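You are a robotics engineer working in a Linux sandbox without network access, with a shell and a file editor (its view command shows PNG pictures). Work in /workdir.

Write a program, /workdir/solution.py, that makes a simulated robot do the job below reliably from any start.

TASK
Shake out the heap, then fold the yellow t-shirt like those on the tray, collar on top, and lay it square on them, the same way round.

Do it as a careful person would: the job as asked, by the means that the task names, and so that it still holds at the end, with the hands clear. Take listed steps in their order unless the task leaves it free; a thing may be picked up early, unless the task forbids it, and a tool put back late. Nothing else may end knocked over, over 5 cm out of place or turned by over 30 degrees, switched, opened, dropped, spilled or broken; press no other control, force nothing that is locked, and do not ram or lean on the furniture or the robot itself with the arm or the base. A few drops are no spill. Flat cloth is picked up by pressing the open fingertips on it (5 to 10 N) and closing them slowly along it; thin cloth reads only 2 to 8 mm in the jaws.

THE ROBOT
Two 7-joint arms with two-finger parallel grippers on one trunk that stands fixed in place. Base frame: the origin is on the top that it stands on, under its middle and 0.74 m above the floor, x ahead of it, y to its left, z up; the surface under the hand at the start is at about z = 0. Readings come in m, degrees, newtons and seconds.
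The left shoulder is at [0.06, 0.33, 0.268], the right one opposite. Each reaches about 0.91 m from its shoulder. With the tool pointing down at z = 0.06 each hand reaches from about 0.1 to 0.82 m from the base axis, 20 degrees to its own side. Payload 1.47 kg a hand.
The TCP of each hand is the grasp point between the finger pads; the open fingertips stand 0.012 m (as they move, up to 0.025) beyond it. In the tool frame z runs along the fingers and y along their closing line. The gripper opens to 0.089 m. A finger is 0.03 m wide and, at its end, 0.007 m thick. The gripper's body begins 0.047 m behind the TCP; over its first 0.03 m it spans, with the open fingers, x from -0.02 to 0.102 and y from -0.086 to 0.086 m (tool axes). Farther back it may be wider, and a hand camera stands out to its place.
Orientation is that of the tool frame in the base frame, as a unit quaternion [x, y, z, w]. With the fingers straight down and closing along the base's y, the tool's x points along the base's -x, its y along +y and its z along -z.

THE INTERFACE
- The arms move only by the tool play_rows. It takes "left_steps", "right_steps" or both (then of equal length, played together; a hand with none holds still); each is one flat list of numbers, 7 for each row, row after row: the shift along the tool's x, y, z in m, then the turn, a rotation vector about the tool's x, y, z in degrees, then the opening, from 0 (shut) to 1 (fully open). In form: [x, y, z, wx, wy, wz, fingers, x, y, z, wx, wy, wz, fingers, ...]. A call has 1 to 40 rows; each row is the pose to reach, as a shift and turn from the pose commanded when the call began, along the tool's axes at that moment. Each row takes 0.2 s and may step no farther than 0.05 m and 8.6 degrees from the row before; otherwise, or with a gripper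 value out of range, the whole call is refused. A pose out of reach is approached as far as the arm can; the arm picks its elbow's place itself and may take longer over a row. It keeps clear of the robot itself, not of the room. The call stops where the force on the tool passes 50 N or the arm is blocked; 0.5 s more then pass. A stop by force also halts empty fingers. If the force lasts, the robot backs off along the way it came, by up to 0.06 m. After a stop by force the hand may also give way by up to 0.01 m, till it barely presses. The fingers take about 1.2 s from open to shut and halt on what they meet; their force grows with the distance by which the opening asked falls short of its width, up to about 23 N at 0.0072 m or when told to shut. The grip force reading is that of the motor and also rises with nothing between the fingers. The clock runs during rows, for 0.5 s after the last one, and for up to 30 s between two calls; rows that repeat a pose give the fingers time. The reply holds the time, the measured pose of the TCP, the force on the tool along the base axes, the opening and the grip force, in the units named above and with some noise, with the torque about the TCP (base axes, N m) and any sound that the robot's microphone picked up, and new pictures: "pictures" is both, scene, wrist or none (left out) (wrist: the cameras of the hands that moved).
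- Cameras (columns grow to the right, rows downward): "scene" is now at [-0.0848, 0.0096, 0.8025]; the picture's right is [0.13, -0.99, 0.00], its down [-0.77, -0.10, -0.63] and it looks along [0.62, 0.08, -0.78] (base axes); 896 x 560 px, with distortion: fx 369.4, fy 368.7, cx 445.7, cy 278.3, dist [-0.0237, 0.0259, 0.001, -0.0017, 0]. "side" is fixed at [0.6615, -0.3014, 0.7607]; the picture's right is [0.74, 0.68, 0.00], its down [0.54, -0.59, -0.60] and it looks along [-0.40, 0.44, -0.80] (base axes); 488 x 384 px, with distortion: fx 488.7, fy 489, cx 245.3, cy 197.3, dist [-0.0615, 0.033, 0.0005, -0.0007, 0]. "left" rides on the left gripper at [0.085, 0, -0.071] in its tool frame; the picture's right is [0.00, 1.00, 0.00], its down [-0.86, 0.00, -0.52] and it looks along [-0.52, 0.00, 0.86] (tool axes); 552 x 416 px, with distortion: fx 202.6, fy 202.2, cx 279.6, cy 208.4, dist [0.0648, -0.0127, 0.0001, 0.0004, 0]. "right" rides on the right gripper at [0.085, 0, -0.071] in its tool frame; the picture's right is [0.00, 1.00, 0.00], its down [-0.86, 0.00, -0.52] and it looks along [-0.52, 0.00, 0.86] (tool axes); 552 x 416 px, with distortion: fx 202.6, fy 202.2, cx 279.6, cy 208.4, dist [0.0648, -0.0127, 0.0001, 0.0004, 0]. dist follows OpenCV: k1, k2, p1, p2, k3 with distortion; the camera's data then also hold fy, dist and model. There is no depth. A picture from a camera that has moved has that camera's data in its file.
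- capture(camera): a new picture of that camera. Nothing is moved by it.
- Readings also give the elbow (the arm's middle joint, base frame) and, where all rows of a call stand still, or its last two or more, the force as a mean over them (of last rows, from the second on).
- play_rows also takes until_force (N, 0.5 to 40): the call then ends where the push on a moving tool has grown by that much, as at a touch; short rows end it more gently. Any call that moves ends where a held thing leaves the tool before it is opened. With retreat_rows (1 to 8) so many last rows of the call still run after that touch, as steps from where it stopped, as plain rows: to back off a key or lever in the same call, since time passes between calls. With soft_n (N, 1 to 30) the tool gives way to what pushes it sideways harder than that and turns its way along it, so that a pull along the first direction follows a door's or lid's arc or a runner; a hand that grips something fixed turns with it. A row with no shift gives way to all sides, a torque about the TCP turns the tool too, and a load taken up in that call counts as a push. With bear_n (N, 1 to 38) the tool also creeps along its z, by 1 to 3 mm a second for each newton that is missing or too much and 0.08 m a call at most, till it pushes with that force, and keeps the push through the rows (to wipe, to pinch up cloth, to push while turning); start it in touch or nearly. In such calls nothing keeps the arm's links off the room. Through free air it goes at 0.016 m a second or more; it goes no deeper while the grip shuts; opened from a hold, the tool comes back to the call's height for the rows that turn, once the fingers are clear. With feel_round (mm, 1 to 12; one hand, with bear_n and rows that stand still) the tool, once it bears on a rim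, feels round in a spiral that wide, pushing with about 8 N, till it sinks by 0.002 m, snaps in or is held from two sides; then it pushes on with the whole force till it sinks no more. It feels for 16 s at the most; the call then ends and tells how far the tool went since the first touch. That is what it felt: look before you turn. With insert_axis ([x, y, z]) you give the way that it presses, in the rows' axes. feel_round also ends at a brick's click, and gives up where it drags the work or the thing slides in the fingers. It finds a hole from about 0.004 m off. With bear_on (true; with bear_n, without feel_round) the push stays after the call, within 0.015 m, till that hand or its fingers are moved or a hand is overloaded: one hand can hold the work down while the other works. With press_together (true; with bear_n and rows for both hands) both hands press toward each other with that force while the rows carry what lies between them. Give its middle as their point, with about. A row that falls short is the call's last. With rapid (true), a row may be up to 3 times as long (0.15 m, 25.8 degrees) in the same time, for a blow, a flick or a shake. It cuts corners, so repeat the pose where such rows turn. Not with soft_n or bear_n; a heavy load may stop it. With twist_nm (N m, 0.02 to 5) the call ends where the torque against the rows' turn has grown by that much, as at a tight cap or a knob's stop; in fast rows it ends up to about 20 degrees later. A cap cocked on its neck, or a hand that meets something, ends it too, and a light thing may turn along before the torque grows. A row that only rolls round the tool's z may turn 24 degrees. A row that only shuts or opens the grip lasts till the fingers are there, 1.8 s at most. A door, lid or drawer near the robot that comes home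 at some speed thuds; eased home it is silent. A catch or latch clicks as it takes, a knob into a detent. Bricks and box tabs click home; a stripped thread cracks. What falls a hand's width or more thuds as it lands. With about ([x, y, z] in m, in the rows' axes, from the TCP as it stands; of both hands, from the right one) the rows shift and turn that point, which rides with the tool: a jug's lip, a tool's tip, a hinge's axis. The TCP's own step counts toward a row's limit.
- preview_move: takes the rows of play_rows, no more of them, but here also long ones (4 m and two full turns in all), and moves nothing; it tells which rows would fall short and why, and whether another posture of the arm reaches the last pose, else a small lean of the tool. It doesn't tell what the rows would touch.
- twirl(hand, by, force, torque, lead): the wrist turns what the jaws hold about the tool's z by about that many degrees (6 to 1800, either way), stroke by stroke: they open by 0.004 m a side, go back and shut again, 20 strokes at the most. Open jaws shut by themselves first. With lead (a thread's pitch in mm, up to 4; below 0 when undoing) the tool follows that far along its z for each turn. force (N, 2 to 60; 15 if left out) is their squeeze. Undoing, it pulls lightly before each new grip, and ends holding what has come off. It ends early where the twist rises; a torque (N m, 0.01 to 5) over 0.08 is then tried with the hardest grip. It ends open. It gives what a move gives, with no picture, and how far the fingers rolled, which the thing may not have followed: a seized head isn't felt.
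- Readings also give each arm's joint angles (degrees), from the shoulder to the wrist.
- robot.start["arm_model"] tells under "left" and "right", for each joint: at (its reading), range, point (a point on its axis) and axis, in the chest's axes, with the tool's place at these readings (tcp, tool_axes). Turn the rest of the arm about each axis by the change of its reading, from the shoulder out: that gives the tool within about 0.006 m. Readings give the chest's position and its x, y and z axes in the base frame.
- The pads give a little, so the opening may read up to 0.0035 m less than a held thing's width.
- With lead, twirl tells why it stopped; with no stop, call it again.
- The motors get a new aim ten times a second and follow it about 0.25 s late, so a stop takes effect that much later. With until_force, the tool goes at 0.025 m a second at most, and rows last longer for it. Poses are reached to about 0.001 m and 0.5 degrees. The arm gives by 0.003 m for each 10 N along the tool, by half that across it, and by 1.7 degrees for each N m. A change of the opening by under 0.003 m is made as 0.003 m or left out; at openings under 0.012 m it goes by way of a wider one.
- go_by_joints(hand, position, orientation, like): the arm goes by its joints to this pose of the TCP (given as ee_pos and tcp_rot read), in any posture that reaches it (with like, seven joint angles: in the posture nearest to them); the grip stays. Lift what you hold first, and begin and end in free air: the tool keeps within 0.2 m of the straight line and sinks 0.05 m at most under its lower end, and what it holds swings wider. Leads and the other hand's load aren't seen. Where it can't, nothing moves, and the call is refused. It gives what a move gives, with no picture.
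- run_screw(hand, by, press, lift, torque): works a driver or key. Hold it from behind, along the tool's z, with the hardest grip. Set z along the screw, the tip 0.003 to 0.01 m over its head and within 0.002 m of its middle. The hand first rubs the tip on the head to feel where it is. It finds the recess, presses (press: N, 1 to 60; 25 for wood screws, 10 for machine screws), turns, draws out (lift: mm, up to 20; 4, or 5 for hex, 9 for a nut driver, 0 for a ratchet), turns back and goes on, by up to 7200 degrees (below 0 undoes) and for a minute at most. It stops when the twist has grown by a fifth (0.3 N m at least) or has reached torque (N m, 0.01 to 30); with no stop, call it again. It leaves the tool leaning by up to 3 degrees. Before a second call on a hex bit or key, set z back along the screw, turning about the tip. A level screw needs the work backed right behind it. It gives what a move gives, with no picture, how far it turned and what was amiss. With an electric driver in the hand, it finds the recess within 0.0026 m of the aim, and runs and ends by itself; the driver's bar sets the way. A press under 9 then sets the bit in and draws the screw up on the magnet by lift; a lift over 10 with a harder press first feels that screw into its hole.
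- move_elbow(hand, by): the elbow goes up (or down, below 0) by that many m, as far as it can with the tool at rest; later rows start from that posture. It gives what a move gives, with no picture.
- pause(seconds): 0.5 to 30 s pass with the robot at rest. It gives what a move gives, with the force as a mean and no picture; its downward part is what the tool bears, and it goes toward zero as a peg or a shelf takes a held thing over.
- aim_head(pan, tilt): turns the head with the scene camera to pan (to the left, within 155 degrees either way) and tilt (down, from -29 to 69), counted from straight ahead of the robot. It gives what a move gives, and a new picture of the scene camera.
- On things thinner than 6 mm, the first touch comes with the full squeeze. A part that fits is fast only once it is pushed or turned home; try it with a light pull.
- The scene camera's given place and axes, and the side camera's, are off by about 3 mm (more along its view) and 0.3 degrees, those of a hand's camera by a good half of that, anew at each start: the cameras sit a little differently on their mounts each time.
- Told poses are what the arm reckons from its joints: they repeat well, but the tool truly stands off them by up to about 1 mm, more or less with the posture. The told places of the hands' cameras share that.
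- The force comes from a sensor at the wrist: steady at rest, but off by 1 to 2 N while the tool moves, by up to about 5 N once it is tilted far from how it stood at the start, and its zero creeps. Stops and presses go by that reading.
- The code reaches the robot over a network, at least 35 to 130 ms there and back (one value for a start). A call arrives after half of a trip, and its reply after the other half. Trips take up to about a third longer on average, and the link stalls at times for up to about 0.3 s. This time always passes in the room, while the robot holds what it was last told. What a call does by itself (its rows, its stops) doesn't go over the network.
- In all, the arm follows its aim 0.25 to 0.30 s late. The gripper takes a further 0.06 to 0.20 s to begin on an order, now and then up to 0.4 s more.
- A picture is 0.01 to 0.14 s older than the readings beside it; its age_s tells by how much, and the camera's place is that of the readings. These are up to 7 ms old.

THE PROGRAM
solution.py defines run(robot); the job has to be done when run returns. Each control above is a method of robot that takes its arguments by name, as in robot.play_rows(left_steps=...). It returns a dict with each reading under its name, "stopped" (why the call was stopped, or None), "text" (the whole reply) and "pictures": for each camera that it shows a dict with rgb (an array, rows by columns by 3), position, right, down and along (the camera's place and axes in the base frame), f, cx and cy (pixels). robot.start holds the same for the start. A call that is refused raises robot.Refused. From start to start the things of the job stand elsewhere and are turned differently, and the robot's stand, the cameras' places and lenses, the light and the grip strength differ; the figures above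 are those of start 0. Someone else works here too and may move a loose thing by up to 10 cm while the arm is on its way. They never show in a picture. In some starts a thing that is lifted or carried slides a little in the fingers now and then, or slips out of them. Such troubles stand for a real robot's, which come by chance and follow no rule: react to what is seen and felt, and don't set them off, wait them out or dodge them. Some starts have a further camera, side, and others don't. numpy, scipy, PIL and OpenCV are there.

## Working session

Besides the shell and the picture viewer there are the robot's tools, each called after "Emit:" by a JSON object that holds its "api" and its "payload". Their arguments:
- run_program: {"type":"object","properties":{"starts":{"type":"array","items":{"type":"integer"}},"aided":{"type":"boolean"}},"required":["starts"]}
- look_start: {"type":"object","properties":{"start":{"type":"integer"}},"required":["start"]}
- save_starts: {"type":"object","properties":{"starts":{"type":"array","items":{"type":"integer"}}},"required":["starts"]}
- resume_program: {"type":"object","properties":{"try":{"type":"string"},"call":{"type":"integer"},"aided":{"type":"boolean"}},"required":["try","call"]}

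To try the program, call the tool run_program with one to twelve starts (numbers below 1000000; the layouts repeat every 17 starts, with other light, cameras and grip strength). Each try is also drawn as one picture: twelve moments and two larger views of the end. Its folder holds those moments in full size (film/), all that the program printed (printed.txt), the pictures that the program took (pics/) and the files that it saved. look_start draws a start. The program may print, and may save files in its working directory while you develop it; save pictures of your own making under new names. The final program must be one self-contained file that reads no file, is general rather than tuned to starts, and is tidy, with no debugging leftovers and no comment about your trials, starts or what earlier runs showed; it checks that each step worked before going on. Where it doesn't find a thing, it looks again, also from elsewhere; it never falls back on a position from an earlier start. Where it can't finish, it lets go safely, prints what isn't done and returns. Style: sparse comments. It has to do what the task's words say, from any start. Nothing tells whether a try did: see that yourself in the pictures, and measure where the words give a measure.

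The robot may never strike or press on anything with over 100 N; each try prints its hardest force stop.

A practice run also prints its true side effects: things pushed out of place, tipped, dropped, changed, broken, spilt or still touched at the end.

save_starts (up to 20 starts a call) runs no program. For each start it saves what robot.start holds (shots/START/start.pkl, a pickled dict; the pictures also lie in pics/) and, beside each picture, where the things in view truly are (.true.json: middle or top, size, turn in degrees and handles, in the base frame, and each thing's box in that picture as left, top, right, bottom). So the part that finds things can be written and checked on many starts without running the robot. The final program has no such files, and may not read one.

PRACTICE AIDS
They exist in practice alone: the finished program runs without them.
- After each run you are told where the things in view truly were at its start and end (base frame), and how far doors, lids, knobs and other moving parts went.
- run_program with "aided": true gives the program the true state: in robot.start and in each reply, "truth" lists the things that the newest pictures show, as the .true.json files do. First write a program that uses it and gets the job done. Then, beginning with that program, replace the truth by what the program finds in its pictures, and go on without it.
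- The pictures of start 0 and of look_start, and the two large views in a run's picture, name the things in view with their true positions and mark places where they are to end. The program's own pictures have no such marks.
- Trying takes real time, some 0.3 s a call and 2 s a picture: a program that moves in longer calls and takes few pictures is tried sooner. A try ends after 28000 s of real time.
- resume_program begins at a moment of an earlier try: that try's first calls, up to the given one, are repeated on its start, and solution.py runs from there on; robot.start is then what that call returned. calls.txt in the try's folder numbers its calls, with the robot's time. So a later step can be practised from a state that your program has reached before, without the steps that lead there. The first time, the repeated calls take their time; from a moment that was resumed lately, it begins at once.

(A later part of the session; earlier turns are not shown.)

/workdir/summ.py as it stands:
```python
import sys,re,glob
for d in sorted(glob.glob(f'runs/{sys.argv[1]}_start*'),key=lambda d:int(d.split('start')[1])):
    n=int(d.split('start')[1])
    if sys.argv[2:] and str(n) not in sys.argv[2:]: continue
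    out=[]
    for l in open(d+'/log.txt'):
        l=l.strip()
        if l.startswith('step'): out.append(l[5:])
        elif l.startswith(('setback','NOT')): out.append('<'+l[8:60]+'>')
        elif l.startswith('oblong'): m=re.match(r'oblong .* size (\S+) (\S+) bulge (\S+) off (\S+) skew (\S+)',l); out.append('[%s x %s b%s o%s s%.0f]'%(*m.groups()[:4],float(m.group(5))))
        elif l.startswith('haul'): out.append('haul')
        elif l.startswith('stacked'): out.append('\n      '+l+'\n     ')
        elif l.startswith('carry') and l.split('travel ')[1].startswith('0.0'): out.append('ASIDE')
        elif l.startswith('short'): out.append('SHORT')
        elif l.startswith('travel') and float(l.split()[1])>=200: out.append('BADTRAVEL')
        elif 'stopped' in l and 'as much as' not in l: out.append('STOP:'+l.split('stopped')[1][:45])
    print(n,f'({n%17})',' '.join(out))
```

Emit:
{"api": "run_program", "payload": {"starts": [7,11,15,22,25,13,16,2,4,10], "aided": true}}

```text
start 7: the program ran to its end; ended at 488 s after 192 calls; force stops 0; side effects: none; picture: runs/027_start7/film.png
truly, at the start (base frame, m): yellow t-shirt middle [0.551, -0.001, 0.038], its own corners (two of the hem, then the upper outer ends) [[0.614, 0.056, 0.002], [0.568, -0.022, 0.002], [0.465, 0.054, 0.001], [0.645, -0.007, 0.001]], the middle of its top edge [0.446, -0.027, 0.001], 17% lying open; tea towel middle [0.695, -0.011, 0.635], its own corners [[0.85, -0.156, 0.483], [0.561, 0.144, 0.475], [0.543, 0.128, 0.481], [0.822, -0.162, 0.47]], 6% lying open
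truly, at the end (base frame, m): yellow t-shirt middle [0.475, -0.547, 0.065], its own corners (two of the hem, then the upper outer ends) [[0.552, -0.546, 0.055], [0.568, -0.527, 0.054], [0.497, -0.49, 0.057], [0.498, -0.541, 0.053]], the middle of its top edge [0.593, -0.483, 0.045], 27% lying open; folded yellow t-shirt middle [0.482, -0.541, 0.039], turned -61.0 degrees; folded yellow t-shirt middle [0.489, -0.534, 0.018], turned -64.0 degrees; cream parts tray middle [0.485, -0.536, 0.006], turned -63.0 degrees

start 11: the program ran to its end; ended at 803 s after 290 calls; force stops 0; side effects: none; picture: runs/027_start11/film.png
truly, at the start (base frame, m): yellow t-shirt middle [0.467, 0.079, 0.038], its own corners (two of the hem, then the upper outer ends) [[0.547, 0.109, 0.002], [0.475, 0.054, 0.002], [0.406, 0.161, 0.001], [0.552, 0.04, 0.001]], the middle of its top edge [0.36, 0.093, 0.001], 17% lying open
truly, at the end (base frame, m): yellow t-shirt middle [0.361, -0.037, 0.008], its own corners (two of the hem, then the upper outer ends) [[0.086, 0.086, 0.003], [0.383, 0.052, 0.009], [0.488, -0.308, 0.016], [0.373, 0.157, 0.001]], the middle of its top edge [0.549, -0.055, 0.01], 57% lying open; folded yellow t-shirt middle [0.51, -0.523, 0.039], turned -33.0 degrees; folded yellow t-shirt middle [0.509, -0.506, 0.018], turned -36.0 degrees; cream parts tray middle [0.511, -0.517, 0.006], turned -35.0 degrees
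Not done: the shirt is not folded neatly on the pile

start 15: the program ran to its end; ended at 430 s after 182 calls; force stops 0; side effects: none; picture: runs/027_start15/film.png
truly, at the start (base frame, m): yellow t-shirt middle [0.544, -0.004, 0.038], its own corners (two of the hem, then the upper outer ends) [[0.605, 0.056, 0.002], [0.563, -0.023, 0.002], [0.455, 0.045, 0.001], [0.639, -0.003, 0.001]], the middle of its top edge [0.442, -0.037, 0.001], 17% lying open; tea towel middle [0.695, -0.011, 0.635], its own corners [[0.85, -0.156, 0.483], [0.561, 0.144, 0.475], [0.543, 0.128, 0.481], [0.822, -0.162, 0.47]], 6% lying open
truly, at the end (base frame, m): yellow t-shirt middle [0.413, -0.472, 0.063], its own corners (two of the hem, then the upper outer ends) [[0.416, -0.374, 0.051], [0.444, -0.409, 0.052], [0.41, -0.426, 0.05], [0.463, -0.46, 0.066]], the middle of its top edge [0.46, -0.348, 0.039], 29% lying open; folded yellow t-shirt middle [0.416, -0.469, 0.039], turned -22.0 degrees; folded yellow t-shirt middle [0.415, -0.456, 0.018], turned -25.0 degrees; cream parts tray middle [0.415, -0.463, 0.006], turned -23.0 degrees

start 22: the program ran to its end; ended at 786 s after 296 calls; force stops 0; side effects: none; picture: runs/027_start22/film.png
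truly, at the start (base frame, m): yellow t-shirt middle [0.36, -0.205, 0.038], its own corners (two of the hem, then the upper outer ends) [[0.444, -0.213, 0.002], [0.356, -0.232, 0.002], [0.34, -0.105, 0.001], [0.42, -0.277, 0.001]], the middle of its top edge [0.269, -0.146, 0.001], 17% lying open; tea towel middle [0.534, -0.349, 0.635], its own corners [[0.54, -0.561, 0.483], [0.549, -0.145, 0.475], [0.524, -0.143, 0.481], [0.517, -0.545, 0.47]], 6% lying open
truly, at the end (base frame, m): yellow t-shirt middle [0.091, -0.606, 0.063], its own corners (two of the hem, then the upper outer ends) [[0.202, -0.646, 0.054], [0.139, -0.718, 0.051], [0.115, -0.611, 0.07], [0.091, -0.607, 0.051]], the middle of its top edge [0.211, -0.637, 0.061], 27% lying open; folded yellow t-shirt middle [0.102, -0.609, 0.039], turned -113.0 degrees; folded yellow t-shirt middle [0.112, -0.605, 0.018], turned -115.0 degrees; cream parts tray middle [0.108, -0.609, 0.006], turned -114.0 degrees; tea towel middle [0.534, -0.349, 0.635], its own corners [[0.54, -0.561, 0.483], [0.549, -0.145, 0.475], [0.524, -0.143, 0.481], [0.517, -0.545, 0.47]], 6% lying open

start 25: the program ran to its end; ended at 1009 s after 322 calls; force stops 0; side effects: none; picture: runs/027_start25/film.png
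truly, at the start (base frame, m): yellow t-shirt middle [0.394, -0.218, 0.038], its own corners (two of the hem, then the upper outer ends) [[0.476, -0.241, 0.002], [0.386, -0.244, 0.002], [0.393, -0.116, 0.001], [0.44, -0.301, 0.001]], the middle of its top edge [0.316, -0.145, 0.001], 17% lying open; tea towel middle [0.484, -0.399, 0.635], its own corners [[0.49, -0.611, 0.483], [0.499, -0.195, 0.475], [0.474, -0.193, 0.481], [0.467, -0.595, 0.47]], 6% lying open
truly, at the end (base frame, m): yellow t-shirt middle [0.342, 0.129, 0.017], its own corners (two of the hem, then the upper outer ends) [[0.475, 0.177, 0.002], [0.353, 0.056, 0.002], [0.323, 0.137, 0.001], [0.267, 0.137, 0.012]], the middle of its top edge [0.198, 0.211, 0.01], 32% lying open; tea towel middle [0.484, -0.399, 0.635], its own corners [[0.49, -0.611, 0.483], [0.499, -0.195, 0.475], [0.474, -0.193, 0.481], [0.467, -0.595, 0.47]], 6% lying open
Not done: the shirt is not folded neatly on the pile

start 13: the program ran to its end; ended at 487 s after 200 calls; force stops 0; side effects: tee tray was pushed out of place; picture: runs/027_start13/film.png
truly, at the start (base frame, m): yellow t-shirt middle [0.474, -0.042, 0.038], its own corners (two of the hem, then the upper outer ends) [[0.52, 0.03, 0.002], [0.496, -0.057, 0.002], [0.376, -0.013, 0.001], [0.566, -0.022, 0.001]], the middle of its top edge [0.38, -0.095, 0.001], 17% lying open; folded yellow t-shirt middle [0.385, -0.527, 0.039], turned -43.0 degrees; folded yellow t-shirt middle [0.388, -0.517, 0.018], turned -45.0 degrees; cream parts tray middle [0.387, -0.521, 0.006], turned -44.0 degrees
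truly, at the end (base frame, m): yellow t-shirt middle [0.301, 0.044, 0.015], its own corners (two of the hem, then the upper outer ends) [[0.385, -0.029, 0.003], [0.341, -0.065, 0.001], [0.317, 0.037, 0.024], [0.28, 0.062, 0.001]], the middle of its top edge [0.402, -0.009, 0.018], 25% lying open; folded yellow t-shirt middle [0.513, -0.302, 0.039], turned -89.0 degrees; folded yellow t-shirt middle [0.521, -0.296, 0.018], turned -91.0 degrees; cream parts tray middle [0.518, -0.299, 0.006], turned -90.0 degrees
Not done: the shirt is not folded neatly on the pile
Not done: the tray is not back in its place

start 16: the program ran to its end; ended at 1362 s after 452 calls; force stops 1, the hardest at 50 N; side effects: none; picture: runs/027_start16/film.png
truly, at the start (base frame, m): yellow t-shirt middle [0.338, -0.163, 0.038], its own corners (two of the hem, then the upper outer ends) [[0.421, -0.175, 0.002], [0.329, -0.189, 0.002], [0.338, -0.061, 0.001], [0.383, -0.246, 0.001]], the middle of its top edge [0.26, -0.089, 0.001], 17% lying open; tea towel middle [0.484, -0.399, 0.635], its own corners [[0.49, -0.611, 0.483], [0.499, -0.195, 0.475], [0.474, -0.193, 0.481], [0.467, -0.595, 0.47]], 6% lying open
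truly, at the end (base frame, m): yellow t-shirt middle [0.299, 0.007, 0.011], its own corners (two of the hem, then the upper outer ends) [[0.26, -0.11, 0.002], [0.131, 0.076, 0.008], [0.209, 0.167, 0.001], [0.296, -0.071, 0.02]], the middle of its top edge [0.205, -0.062, 0.011], 43% lying open; tea towel middle [0.484, -0.399, 0.635], its own corners [[0.491, -0.611, 0.483], [0.499, -0.195, 0.475], [0.473, -0.193, 0.481], [0.467, -0.595, 0.47]], 6% lying open
Not done: the shirt is not folded neatly on the pile

start 2: the program ran to its end; ended at 727 s after 289 calls; force stops 0; side effects: none; picture: runs/027_start2/film.png
truly, at the start (base frame, m): yellow t-shirt middle [0.532, -0.021, 0.038], its own corners (two of the hem, then the upper outer ends) [[0.581, 0.048, 0.002], [0.554, -0.038, 0.002], [0.436, 0.011, 0.001], [0.625, -0.005, 0.001]], the middle of its top edge [0.437, -0.071, 0.001], 17% lying open; folded yellow t-shirt middle [0.352, -0.426, 0.039], turned -57.0 degrees; folded yellow t-shirt middle [0.36, -0.421, 0.018], turned -60.0 degrees; tea towel middle [0.695, -0.011, 0.635], its own corners [[0.85, -0.156, 0.483], [0.561, 0.144, 0.475], [0.543, 0.128, 0.481], [0.822, -0.162, 0.47]], 6% lying open
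truly, at the end (base frame, m): yellow t-shirt middle [0.349, -0.427, 0.063], its own corners (two of the hem, then the upper outer ends) [[0.421, -0.327, 0.051], [0.409, -0.374, 0.057], [0.358, -0.404, 0.05], [0.397, -0.439, 0.072]], the middle of its top edge [0.459, -0.362, 0.05], 28% lying open; folded yellow t-shirt middle [0.356, -0.424, 0.039], turned -56.0 degrees; folded yellow t-shirt middle [0.365, -0.42, 0.018], turned -58.0 degrees; cream parts tray middle [0.359, -0.419, 0.006], turned -57.0 degrees

start 4: the program ran to its end; ended at 452 s after 178 calls; force stops 0; side effects: none; picture: runs/027_start4/film.png
truly, at the start (base frame, m): yellow t-shirt middle [0.481, -0.291, 0.038], its own corners (two of the hem, then the upper outer ends) [[0.564, -0.313, 0.002], [0.473, -0.317, 0.002], [0.479, -0.189, 0.001], [0.529, -0.373, 0.001]], the middle of its top edge [0.402, -0.219, 0.001], 17% lying open; tea towel middle [0.584, -0.399, 0.635], its own corners [[0.59, -0.611, 0.483], [0.599, -0.195, 0.475], [0.574, -0.193, 0.481], [0.567, -0.595, 0.47]], 6% lying open
truly, at the end (base frame, m): yellow t-shirt middle [-0.004, -0.547, 0.065], its own corners (two of the hem, then the upper outer ends) [[0.097, -0.513, 0.051], [0.097, -0.565, 0.054], [0.008, -0.513, 0.069], [-0.029, -0.539, 0.05]], the middle of its top edge [0.115, -0.534, 0.063], 26% lying open; folded yellow t-shirt middle [0.002, -0.551, 0.039], turned -85.0 degrees; folded yellow t-shirt middle [0.014, -0.543, 0.018], turned -88.0 degrees; cream parts tray middle [0.007, -0.546, 0.006], turned -87.0 degrees

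start 10: the program ran to its end; ended at 457 s after 186 calls; force stops 0; side effects: none; picture: runs/027_start10/film.png
truly, at the start (base frame, m): yellow t-shirt middle [0.397, 0.15, 0.038], its own corners (two of the hem, then the upper outer ends) [[0.449, 0.218, 0.002], [0.419, 0.133, 0.002], [0.302, 0.185, 0.001], [0.491, 0.163, 0.001]], the middle of its top edge [0.301, 0.103, 0.001], 17% lying open; tea towel middle [0.625, 0.06, 0.635], its own corners [[0.779, -0.086, 0.483], [0.49, 0.215, 0.475], [0.472, 0.199, 0.481], [0.751, -0.091, 0.47]], 6% lying open
truly, at the end (base frame, m): yellow t-shirt middle [0.33, -0.402, 0.063], its own corners (two of the hem, then the upper outer ends) [[0.407, -0.357, 0.051], [0.408, -0.367, 0.052], [0.334, -0.35, 0.068], [0.362, -0.397, 0.051]], the middle of its top edge [0.443, -0.345, 0.054], 28% lying open; folded yellow t-shirt middle [0.338, -0.403, 0.039], turned -53.0 degrees; folded yellow t-shirt middle [0.348, -0.4, 0.018], turned -55.0 degrees; cream parts tray middle [0.341, -0.398, 0.006], turned -54.0 degrees
```

```bash
cd /workdir; cp -r src src_027; python3 summ.py 027; cat late.py; cat top.py | head -30
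```

```text
2 (2) haul heap tip ends side waist [0.241 x 0.383 b0.029 o0.01 s-2] <the cloth is not in the fingers> heap tip ends side tip ends side waist [0.242 x 0.38 b0.024 o0.002 s0] [0.246 x 0.187 b0.15 o0.013 s-4] haul [0.249 x 0.189 b0.151 o0.013 s-4] 
      stacked reach [0.013, -0.006] along -0.0 across 0.002 turn -3.032 flags 1.0818496 [0.8510000109672546, 0.30799999833106995, 0.9039999842643738, 0.45500001311302185]
      haul 
      stacked reach [0.013, -0.007] along -0.001 across -0.001 turn -1.578 flags 0.95956534 [0.7379999756813049, 0.5210000276565552, 0.22100000083446503, 0.8650000095367432]
     
4 (4) heap tip ends side side waist [0.234 x 0.363 b0.03 o-0.027 s-5] [0.236 x 0.192 b0.026 o-0.008 s-9] haul [0.236 x 0.192 b0.026 o-0.008 s-8] 
      stacked reach [-0.003, -0.008] along 0.0 across 0.001 turn 0.184 flags 1.0244503 [0.875, 0.6800000071525574, 0.9190000295639038, 0.5630000233650208]
      haul 
      stacked reach [-0.001, -0.004] along -0.001 across -0.003 turn 0.539 flags 0.8518249 [0.7580000162124634, 0.8330000042915344, 0.33799999952316284, 0.9240000247955322]
     
7 (7) heap tip ends <the fingers caught no cloth> ends <the fingers caught no cloth> tip ends <the fingers caught no cloth> ends side waist [0.243 x 0.377 b0.032 o-0.019 s-6] [0.244 x 0.196 b0.016 o-0.011 s-2] haul [0.246 x 0.197 b0.014 o-0.009 s-2] 
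      stacked reach [0.007, -0.003] along 0.001 across -0.0 turn 1.944 flags 1.1102862 [0.8619999885559082, 0.20999999344348907, 0.6629999876022339, 0.5389999747276306]
      haul 
      stacked reach [0.002, -0.003] along 0.001 across -0.002 turn 0.393 flags 1.1058191 [0.7350000143051147, 0.7799999713897705, 0.5529999732971191, 0.9089999794960022]
     
10 (10) haul heap tip ends <the fingers caught no cloth> ends side waist [0.235 x 0.417 b0.036 o0.002 s0] [0.247 x 0.191 b0.005 o-0.002 s2] haul STOP: in row 10 (right hand): the held thing left  SHORT haul [0.246 x 0.19 b0.005 o-0.001 s2] 
      stacked reach [-0.003, 0.004] along -0.0 across -0.014 turn -4.263 flags 1.0505259 [0.8109999895095825, 0.7080000042915344, 0.7739999890327454, 0.28999999165534973]
      haul 
      stacked reach [-0.002, 0.003] along -0.001 across -0.014 turn -5.797 flags 1.0269742 [0.4699999988079071, 0.847000002861023, 0.11299999803304672, 0.75]
     
11 (11) heap tip ends ends side tip ends side waist [0.246 x 0.393 b0.032 o0.021 s-0] STOP: in row 1 (left hand): the held thing left th STOP: in row 1 (left hand): the held thing left th <the cloth is not in the fingers> heap tip ends ends tip <the fingers caught no cloth> tip BADTRAVEL SHORT BADTRAVEL ends ends STOP: in row 4 (left hand): the arm was blocked (f STOP: in row 4 (left hand): the arm was blocked (f SHORT <the left hand did not get where it should> < the shirt is not folded neatly on the pile>
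13 (13) heap tip ends side waist [0.253 x 0.388 b0.037 o0.026 s-1] [0.288 x 0.2 b0.019 o0.006 s-12] <the shirt is not folded to the size of the others> tip ends side waist [0.234 x 0.358 b0.046 o-0.028 s-4] [0.246 x 0.191 b0.021 o-0.02 s-10] haul STOP: in row 19 (right hand): the held thing left  SHORT <the tray could not be slid to its place> < the shirt is not folded neatly on the pile> < the tray is not back in its place>
15 (15) haul haul haul haul heap tip ends side waist [0.252 x 0.431 b0.048 o0.017 s1] [0.257 x 0.19 b0.008 o0.016 s-1] haul [0.257 x 0.191 b0.008 o0.016 s-2] 
      stacked reach [0.006, -0.003] along 0.003 across 0.003 turn 2.747 flags 1.1297928 [0.6759999990463257, 0.4569999873638153, 0.8769999742507935, 0.12399999797344208]
      haul 
      stacked reach [0.008, -0.004] along 0.003 across 0.003 turn 3.817 flags 1.1183046 [0.7110000252723694, 0.578000009059906, 0.4950000047683716, 0.8339999914169312]
     
16 (16) heap tip ends tip ends STOP: in row 4 (left hand): the force on the tool  STOP: in row 4 (left hand): the force on the tool  tip ends tip ends ends tip ends tip tip <the shirt could not be shaken out flat> tip ends tip ends tip ends tip ends tip tip ends side side waist [0.24 x 0.343 b0.018 o-0.02 s0] <the hands cannot reach the shirt as it lies> < the shirt is not folded neatly on the pile>
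22 (5) heap tip ends side waist [0.246 x 0.38 b0.041 o0.035 s7] [0.271 x 0.185 b0.021 o0.008 s-14] <the shirt is not folded to the size of the others> tip <the fingers caught no cloth> tip tip ends side side waist [0.237 x 0.367 b0.03 o-0.006 s-0] [0.245 x 0.195 b0.009 o-0.017 s-2] haul [0.247 x 0.194 b0.009 o-0.019 s-1] 
      stacked reach [0.002, 0.002] along -0.009 across 0.009 turn 0.855 flags 1.0350499 [0.9150000214576721, 0.6629999876022339, 0.9629999995231628, 0.15399999916553497]
      haul 
      stacked reach [0.003, 0.0] along -0.01 across 0.008 turn 0.226 flags 1.0591266 [0.8479999899864197, 0.5820000171661377, 0.13699999451637268, 0.9490000009536743]
     
25 (8) heap tip ends ends <a move was refused (it found no way there; nothing m> tip ends side side side side side ends side tip ends side waist [0.232 x 0.342 b0.022 o0.013 s6] [0.299 x 0.22 b0.071 o0.001 s-19] <the shirt is not folded to the size of the others> < the shirt is not folded neatly on the pile>
"""late.py RUN starts: per start: flat look, halved, hanging, packet (top views in the print's frame)"""
import sys,re,cv2,numpy as np,os
from geo import loadpic
from prog import *
from view import events,tile
S=300
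def top(e,h):
    p=loadpic(e['f']); p={x:np.array(v) if isinstance(v,list) else v for x,v in p.items()}
    pl=np.array(eval(re.search(r'bunting (\[.*?\])',[l for l in e['l'] if l.startswith('cloth')][0]).group(1))); cell=0.46/S
    g=(S/2-np.moveaxis(np.indices((S,S)),0,-1))*cell
    o=cv2.remap(p['rgb'],project(p,at(placed(g.reshape(-1,2),pl).reshape(S,S,2),h)),None,cv2.INTER_CUBIC)[...,::-1].copy()
    px=lambda q:(S/2-local(np.array(q),pl)[::-1]/cell).round().astype(int)
    t=e['n']
    for y in [t for t in eval(e['l'][0].split(' ',4)[4]) if t[0]=='yellow']:
        t+=' z%.3f'%y[4]
        for q,c in zip(y[1],'HHSS'): cv2.putText(o,c,px(q)+[-4,4],0,0.4,(200,0,200),1)
    for l in e['l']:
        if l.startswith('carry'):
            for q in eval(re.search(r'from (\[\[.*?\]\])',l).group(1)): cv2.circle(o,px(q),3,(255,0,0),-1)
    cv2.putText(o,t,(2,14),0,0.5,(0,0,0),3,cv2.LINE_AA); cv2.putText(o,t,(2,14),0,0.5,(255,255,255),1,cv2.LINE_AA); return o
def hang(e): return cv2.resize(cv2.imread(e['f'])[:480,208:688],(S,S),interpolation=cv2.INTER_AREA)
if __name__=='__main__':
    rows=[]
    for n in sys.argv[2:]:
        ev=events(f'runs/{sys.argv[1]}_start{n}'); k=[i for i,e in enumerate(ev) if 'step waist\n' in e['l']][int(os.environ.get('I',-1))]
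        T=[tile(ev[k],S,0.33)]; cv2.putText(T[0],n,(2,S-6),0,0.7,(0,0,255),2)
        for i,e in enumerate(ev[k+1:],k+1):
            if 'scene' not in e['f'] and any(l.startswith('cloth') for l in e['l']): T.append(top(e,0.014))
            elif 'scene' in e['f'] and len(e['l'])>1 and e['l'][1].startswith('    '): T.append(hang(e))
        T=T[:6]; rows.append(np.hstack(T+[T[0]*0]*(6-len(T))))
    cv2.imwrite('pics/t.png',np.vstack(rows))
"""top.py RUN starts: last close looks at the pile, redrawn in the true frame of its top shirt"""
import sys,re,glob,os,cv2,numpy as np
from geo import loadpic
from prog import *
from view import events
def pile_tile(e,h,S=440,cell=0.0008,label=''):
    tr=eval(e['l'][0].split(' ',4)[4]); P=[t for t in tr if t[0]=='folded']
    if not P: return None
    t=max(P,key=lambda t:t[5][2]); pl=np.r_[t[5][:2],t[6]+90]
    p=loadpic(e['f']); p={x:np.array(v) if isinstance(v,list) else v for x,v in p.items()}
    g=(S/2-np.moveaxis(np.indices((S,S)),0,-1))*cell
    o=cv2.remap(p['rgb'],project(p,at(placed(g.reshape(-1,2),pl).reshape(S,S,2),h)),None,cv2.INTER_CUBIC)[...,::-1].copy()
    for m,c in ((0,(255,0,0)),(0.025,(0,0,255)),(-0.025,(0,0,255))):
        a=np.array([0.1075+m,0.122+m])/cell; cv2.rectangle(o,(S/2-a).round().astype(int),(S/2+a).round().astype(int),c,1)
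    y=[t for t in tr if t[0]=='yellow']
    if y: cv2.circle(o,(S/2-local(np.array(y[0][2]),pl)[::-1]/cell).round().astype(int),4,(0,160,0),-1); cv2.circle(o,(S/2-local(np.array(y[0][5]),pl)[::-1]/cell).round().astype(int),4,(160,0,160),-1); label+=' z%.3f'%y[0][4]
    cv2.circle(o,(S/2-local(p['position'],pl)[::-1]/cell).round().astype(int),6,(0,0,0),1)
    cv2.putText(o,label,(4,16),0,0.55,(0,0,0),3,cv2.LINE_AA); cv2.putText(o,label,(4,16),0,0.55,(255,255,255),1,cv2.LINE_AA)
    return o
if __name__=='__main__':
    T=[]; K=int(os.environ.get('K',1))
    for n in sys.argv[2:]:
        ev=[e for e in events(f'runs/{sys.argv[1]}_start{n}') if len(e['l'])>1 and e['l'][1].startswith(('tray','stacked')) and 'scene' not in e['f']]
        for e in ev[-K:]:
            o=pile_tile(e,float(os.environ.get('H',0.062)),label=n+':'+e['n'])
            if o is not None: T.append(o)
    C=min(4,len(T)); T+=[T[0]*0]*(-len(T)%C); cv2.imwrite('pics/t.png',np.vstack([np.hstack(T[i:i+C]) for i in range(0,len(T),C)]))
```

```bash
cd /workdir && python3 top.py 027 2 4 7 10 15 22 && cp pics/t.png pics/a.png && I=0 python3 late.py 027 2 11 13 22 25 4
```

```text
(no output)
```

View /workdir/pics/a.png

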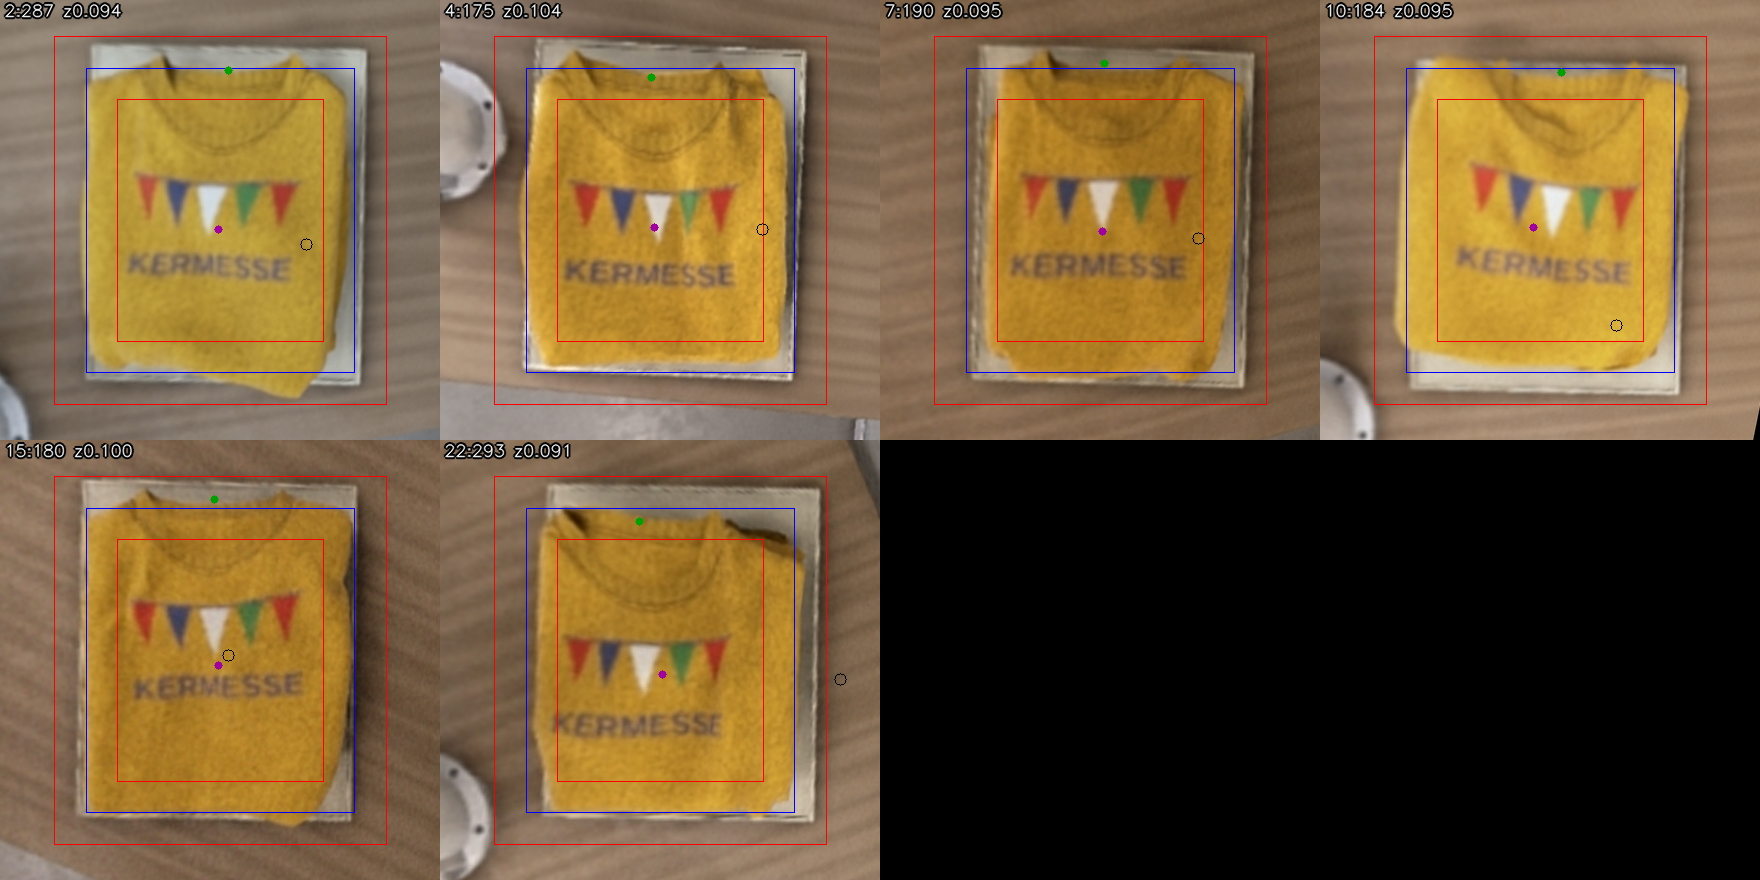

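View /workdir/pics/t.png

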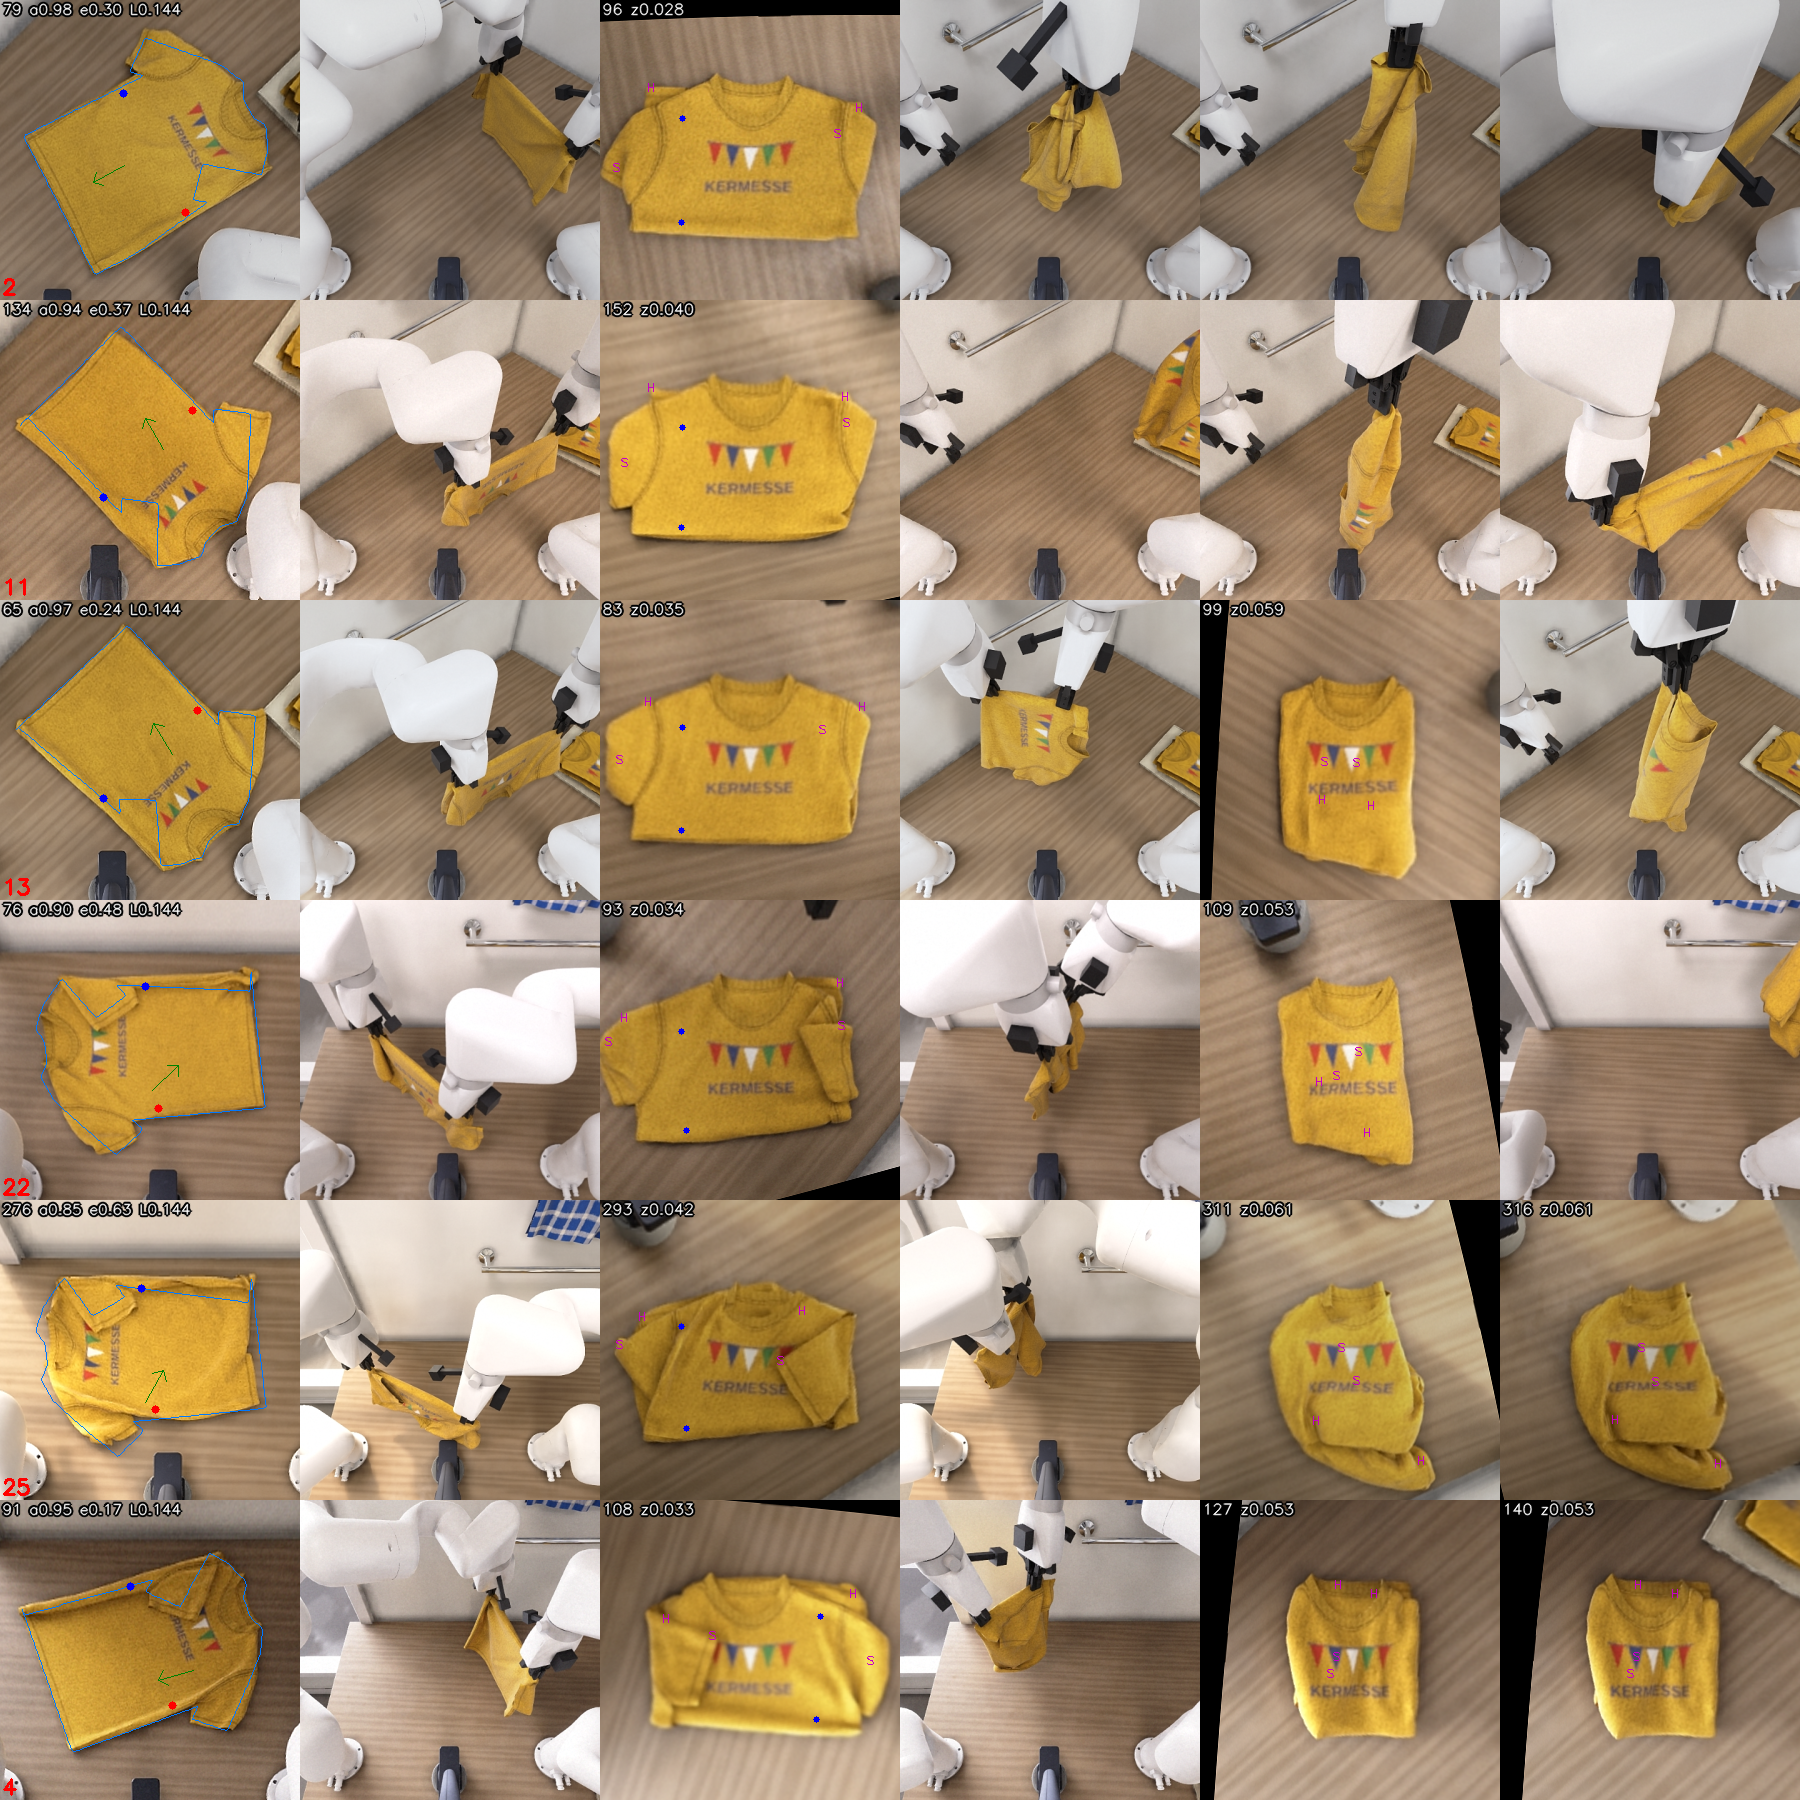

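```bash
cd /workdir && cat exp.py; cat tail.py; cat widths.py; python3 widths.py 027
```

```text
"""exp.py RUN start call tail.py : solution.py = dev build + a job rebuilt from that try's log + the tail"""
import sys,re
from build import build
from view import events
run,n,call,tail=sys.argv[1:5]; d=f'runs/{run}_start{n}'
L=open(d+'/log.txt').read(); w=re.findall(r'^wall \S+ (\S+) (\S+)',L,re.M)[-1]; e=eval(re.search(r'^edges (\[.*?\]) (\[.*?\])',L,re.M).expand(r'[\1,\2]'))
upto=''.join(l for ev in events(d) if int(ev['n'])<=int(call) for l in ev['l'])
trays=re.findall(r'^(?:tray|rim) (\[.*?\])',upto,re.M); hauls=re.findall(r'^haul \w+ \S+ (\[.*?\])',upto,re.M)
head=f'''

def begin(robot):
    j=Job.__new__(Job); j.robot=robot
    j.room=r=Room({{h:np.array([0.06,SIDE[h]*0.33,0.268]) for h in HANDS}},{w[0]},{w[1]}); r.right_end={e[0][2]}; r.front={-e[1][2]}; r.tray=np.array({trays[-1]})
    j.arms=Arms(robot,r); j.arms.reading=robot.pause(seconds=0.5); r.note_blind_spots(np.array([-0.085,0,0.8]),j.arms.rest); j.places=places_on_table(r)
    j.expected=j.watched=j.overlaid=None; j.top=np.zeros(3); j.inset=0; j.home={'np.array('+hauls[0]+')' if hauls else None}
    log("wall",0.3,{w[0]},{w[1]}); log("edges",{e[0]},{e[1]}); log("  picture"); robot.capture(camera="scene"); log("tray",r.tray)
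    return j
'''
open('solution.py','w').write(build()+head+open(tail).read())
def run(robot):
    j=begin(robot)
    region,b=j.look(); choice=j.hang_by_waist(ShirtFit(region,b)); j.perform(choice,region,choice.carry.span+0.03)
    place=j.patiently(j.fold_sides,choice.place+[0,0,180])
    packet=j.patiently(j.stack,place)
    j.picture("scene"); j.picture("side") if "side" in robot.start["pictures"] else 0
    j.square_up(packet)
import sys,re,glob,numpy as np
from prog import *
from view import events
for run in sys.argv[1:]:
 for d in sorted(glob.glob(f'runs/{run}_start*'),key=lambda d:int(d.split('start')[1])):
    L=open(d+'/log.txt').read().split('\n'); kind=None
    for i,l in enumerate(L):
        if l.startswith('step'): kind=l[5:]
        if l.startswith('  picture'): pic=l
        if l.startswith('cloth'): b=np.array(eval(re.search(r'bunting (\[.*?\])',l).group(1)))
        if l.startswith('oblong'): kind='tuck' if float(l.split('size')[1].split()[1])>0.28 else 'pile'
        if l.startswith('stacked'): kind=None
        if l.startswith('carry') and kind in('tuck','pile'):
            hands=re.findall(r"'(\w)\w+'",l); w={h:[] for h in hands}; pts=np.array(eval(re.search(r'from (\[\[.*?\]\])',l).group(1))); g=local(pts,b)
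            y=[t for t in eval(pic.split(' ',4)[4]) if t[0]=='yellow']; hem=''
            if y and kind=='tuck':
                H=local(np.array(y[0][1][:2]),b); H=H[np.argsort(H[:,1])]; hem='hem %.3f'%np.interp(g[0,1],H[:,1],H[:,0])
            for m in L[i+1:i+60]:
                if m.startswith(('carry','cloth')): break
                q=re.match(r'    (\w) \S+ (\[.*?\]) (\[.*?\]).* w (\S+)',m)
                if q and q.group(1) in w and float(q.group(4))<0.02: w[q.group(1)].append((float(q.group(4))*1000,eval(q.group(3)),eval(q.group(2))))
            def f(n,h):
                if not w[h]: return '-'
                a=w[h][0]; return '%.1f>%.1f yaw%4d lean%3d x%.3f'%(a[0],w[h][-1][0],(wrap(a[1][0]-b[2])+90)%180-90,norm(np.array(a[1][1:])),local(np.array(a[2]),b)[0])
            print(d[5:].replace('start',''),kind,g[:,0].round(3),hem,' | '.join(f(n,h) for n,h in enumerate(hands)))
027_2 tuck [ 0.049 -0.11 ] hem 0.092 6.1>5.6 yaw  -1 lean 11 x0.043 | 7.2>0.0 yaw  -1 lean  0 x-0.107
027_2 tuck [ 0.039 -0.115] hem 0.077 5.6>5.6 yaw   0 lean 11 x0.032 | 5.1>4.0 yaw   0 lean  0 x-0.112
027_2 pile [ 0.038 -0.12 ]  7.2>14.7 yaw   0 lean 11 x0.033 | 5.1>4.5 yaw   1 lean  0 x-0.118
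027_4 tuck [ 0.051 -0.106] hem 0.081 5.3>4.7 yaw  -1 lean 12 x0.044 | 4.0>3.5 yaw  -1 lean  0 x-0.104
027_4 pile [ 0.049 -0.111]  7.3>14.7 yaw  -2 lean 11 x0.042 | 6.5>6.0 yaw  -2 lean  0 x-0.109
027_7 tuck [ 0.029 -0.127] hem 0.068 5.2>5.2 yaw  -2 lean  0 x0.027 | 5.2>3.2 yaw  -2 lean 11 x-0.120
027_7 pile [ 0.033 -0.128]  6.4>5.2 yaw  -5 lean  0 x0.031 | 3.2>14.8 yaw  -5 lean 12 x-0.123
027_10 tuck [ 0.048 -0.11 ] hem 0.094 5.5>4.3 yaw   0 lean  0 x0.046 | 4.1>3.6 yaw   0 lean 11 x-0.105
027_10 pile [ 0.036 -0.12 ]  7.2>14.9 yaw   0 lean  0 x0.034 | 4.8>2.9 yaw -25 lean 12 x-0.116
027_11 tuck [ 0.035 -0.117] hem 0.095 4.8>4.4 yaw   0 lean  1 x0.033 | 6.4>0.0 yaw   0 lean 11 x-0.111
027_13 tuck [ 0.036 -0.122] hem 0.074 4.4>4.0 yaw   0 lean  0 x0.034 | 5.6>4.4 yaw   0 lean 11 x-0.116
027_13 tuck [ 0.052 -0.108] hem 0.065 7.6>7.2 yaw  -2 lean 12 x0.046 | 4.0>3.6 yaw  -2 lean  0 x-0.106
027_15 tuck [ 0.033 -0.128] hem 0.064 5.2>5.2 yaw   1 lean 12 x0.026 | 5.9>4.8 yaw   1 lean  0 x-0.125
027_15 pile [ 0.036 -0.134]  6.7>14.8 yaw  -2 lean 12 x0.030 | 6.3>5.9 yaw  -3 lean  0 x-0.133
027_22 tuck [ 0.029 -0.123] hem 0.065 3.6>3.6 yaw   3 lean  0 x0.028 | 6.1>4.8 yaw   3 lean 12 x-0.116
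027_22 tuck [ 0.041 -0.114] hem 0.072 6.1>5.3 yaw   0 lean  0 x0.039 | 5.3>4.0 yaw   0 lean 12 x-0.109
027_22 pile [ 0.041 -0.115]  7.6>14.7 yaw  -1 lean  0 x0.039 | 6.3>4.8 yaw  -1 lean 12 x-0.109
027_25 tuck [ 0.036 -0.119] hem 0.054 3.5>3.5 yaw -22 lean 11 x0.040 | 3.5>3.2 yaw   2 lean 23 x-0.109
```

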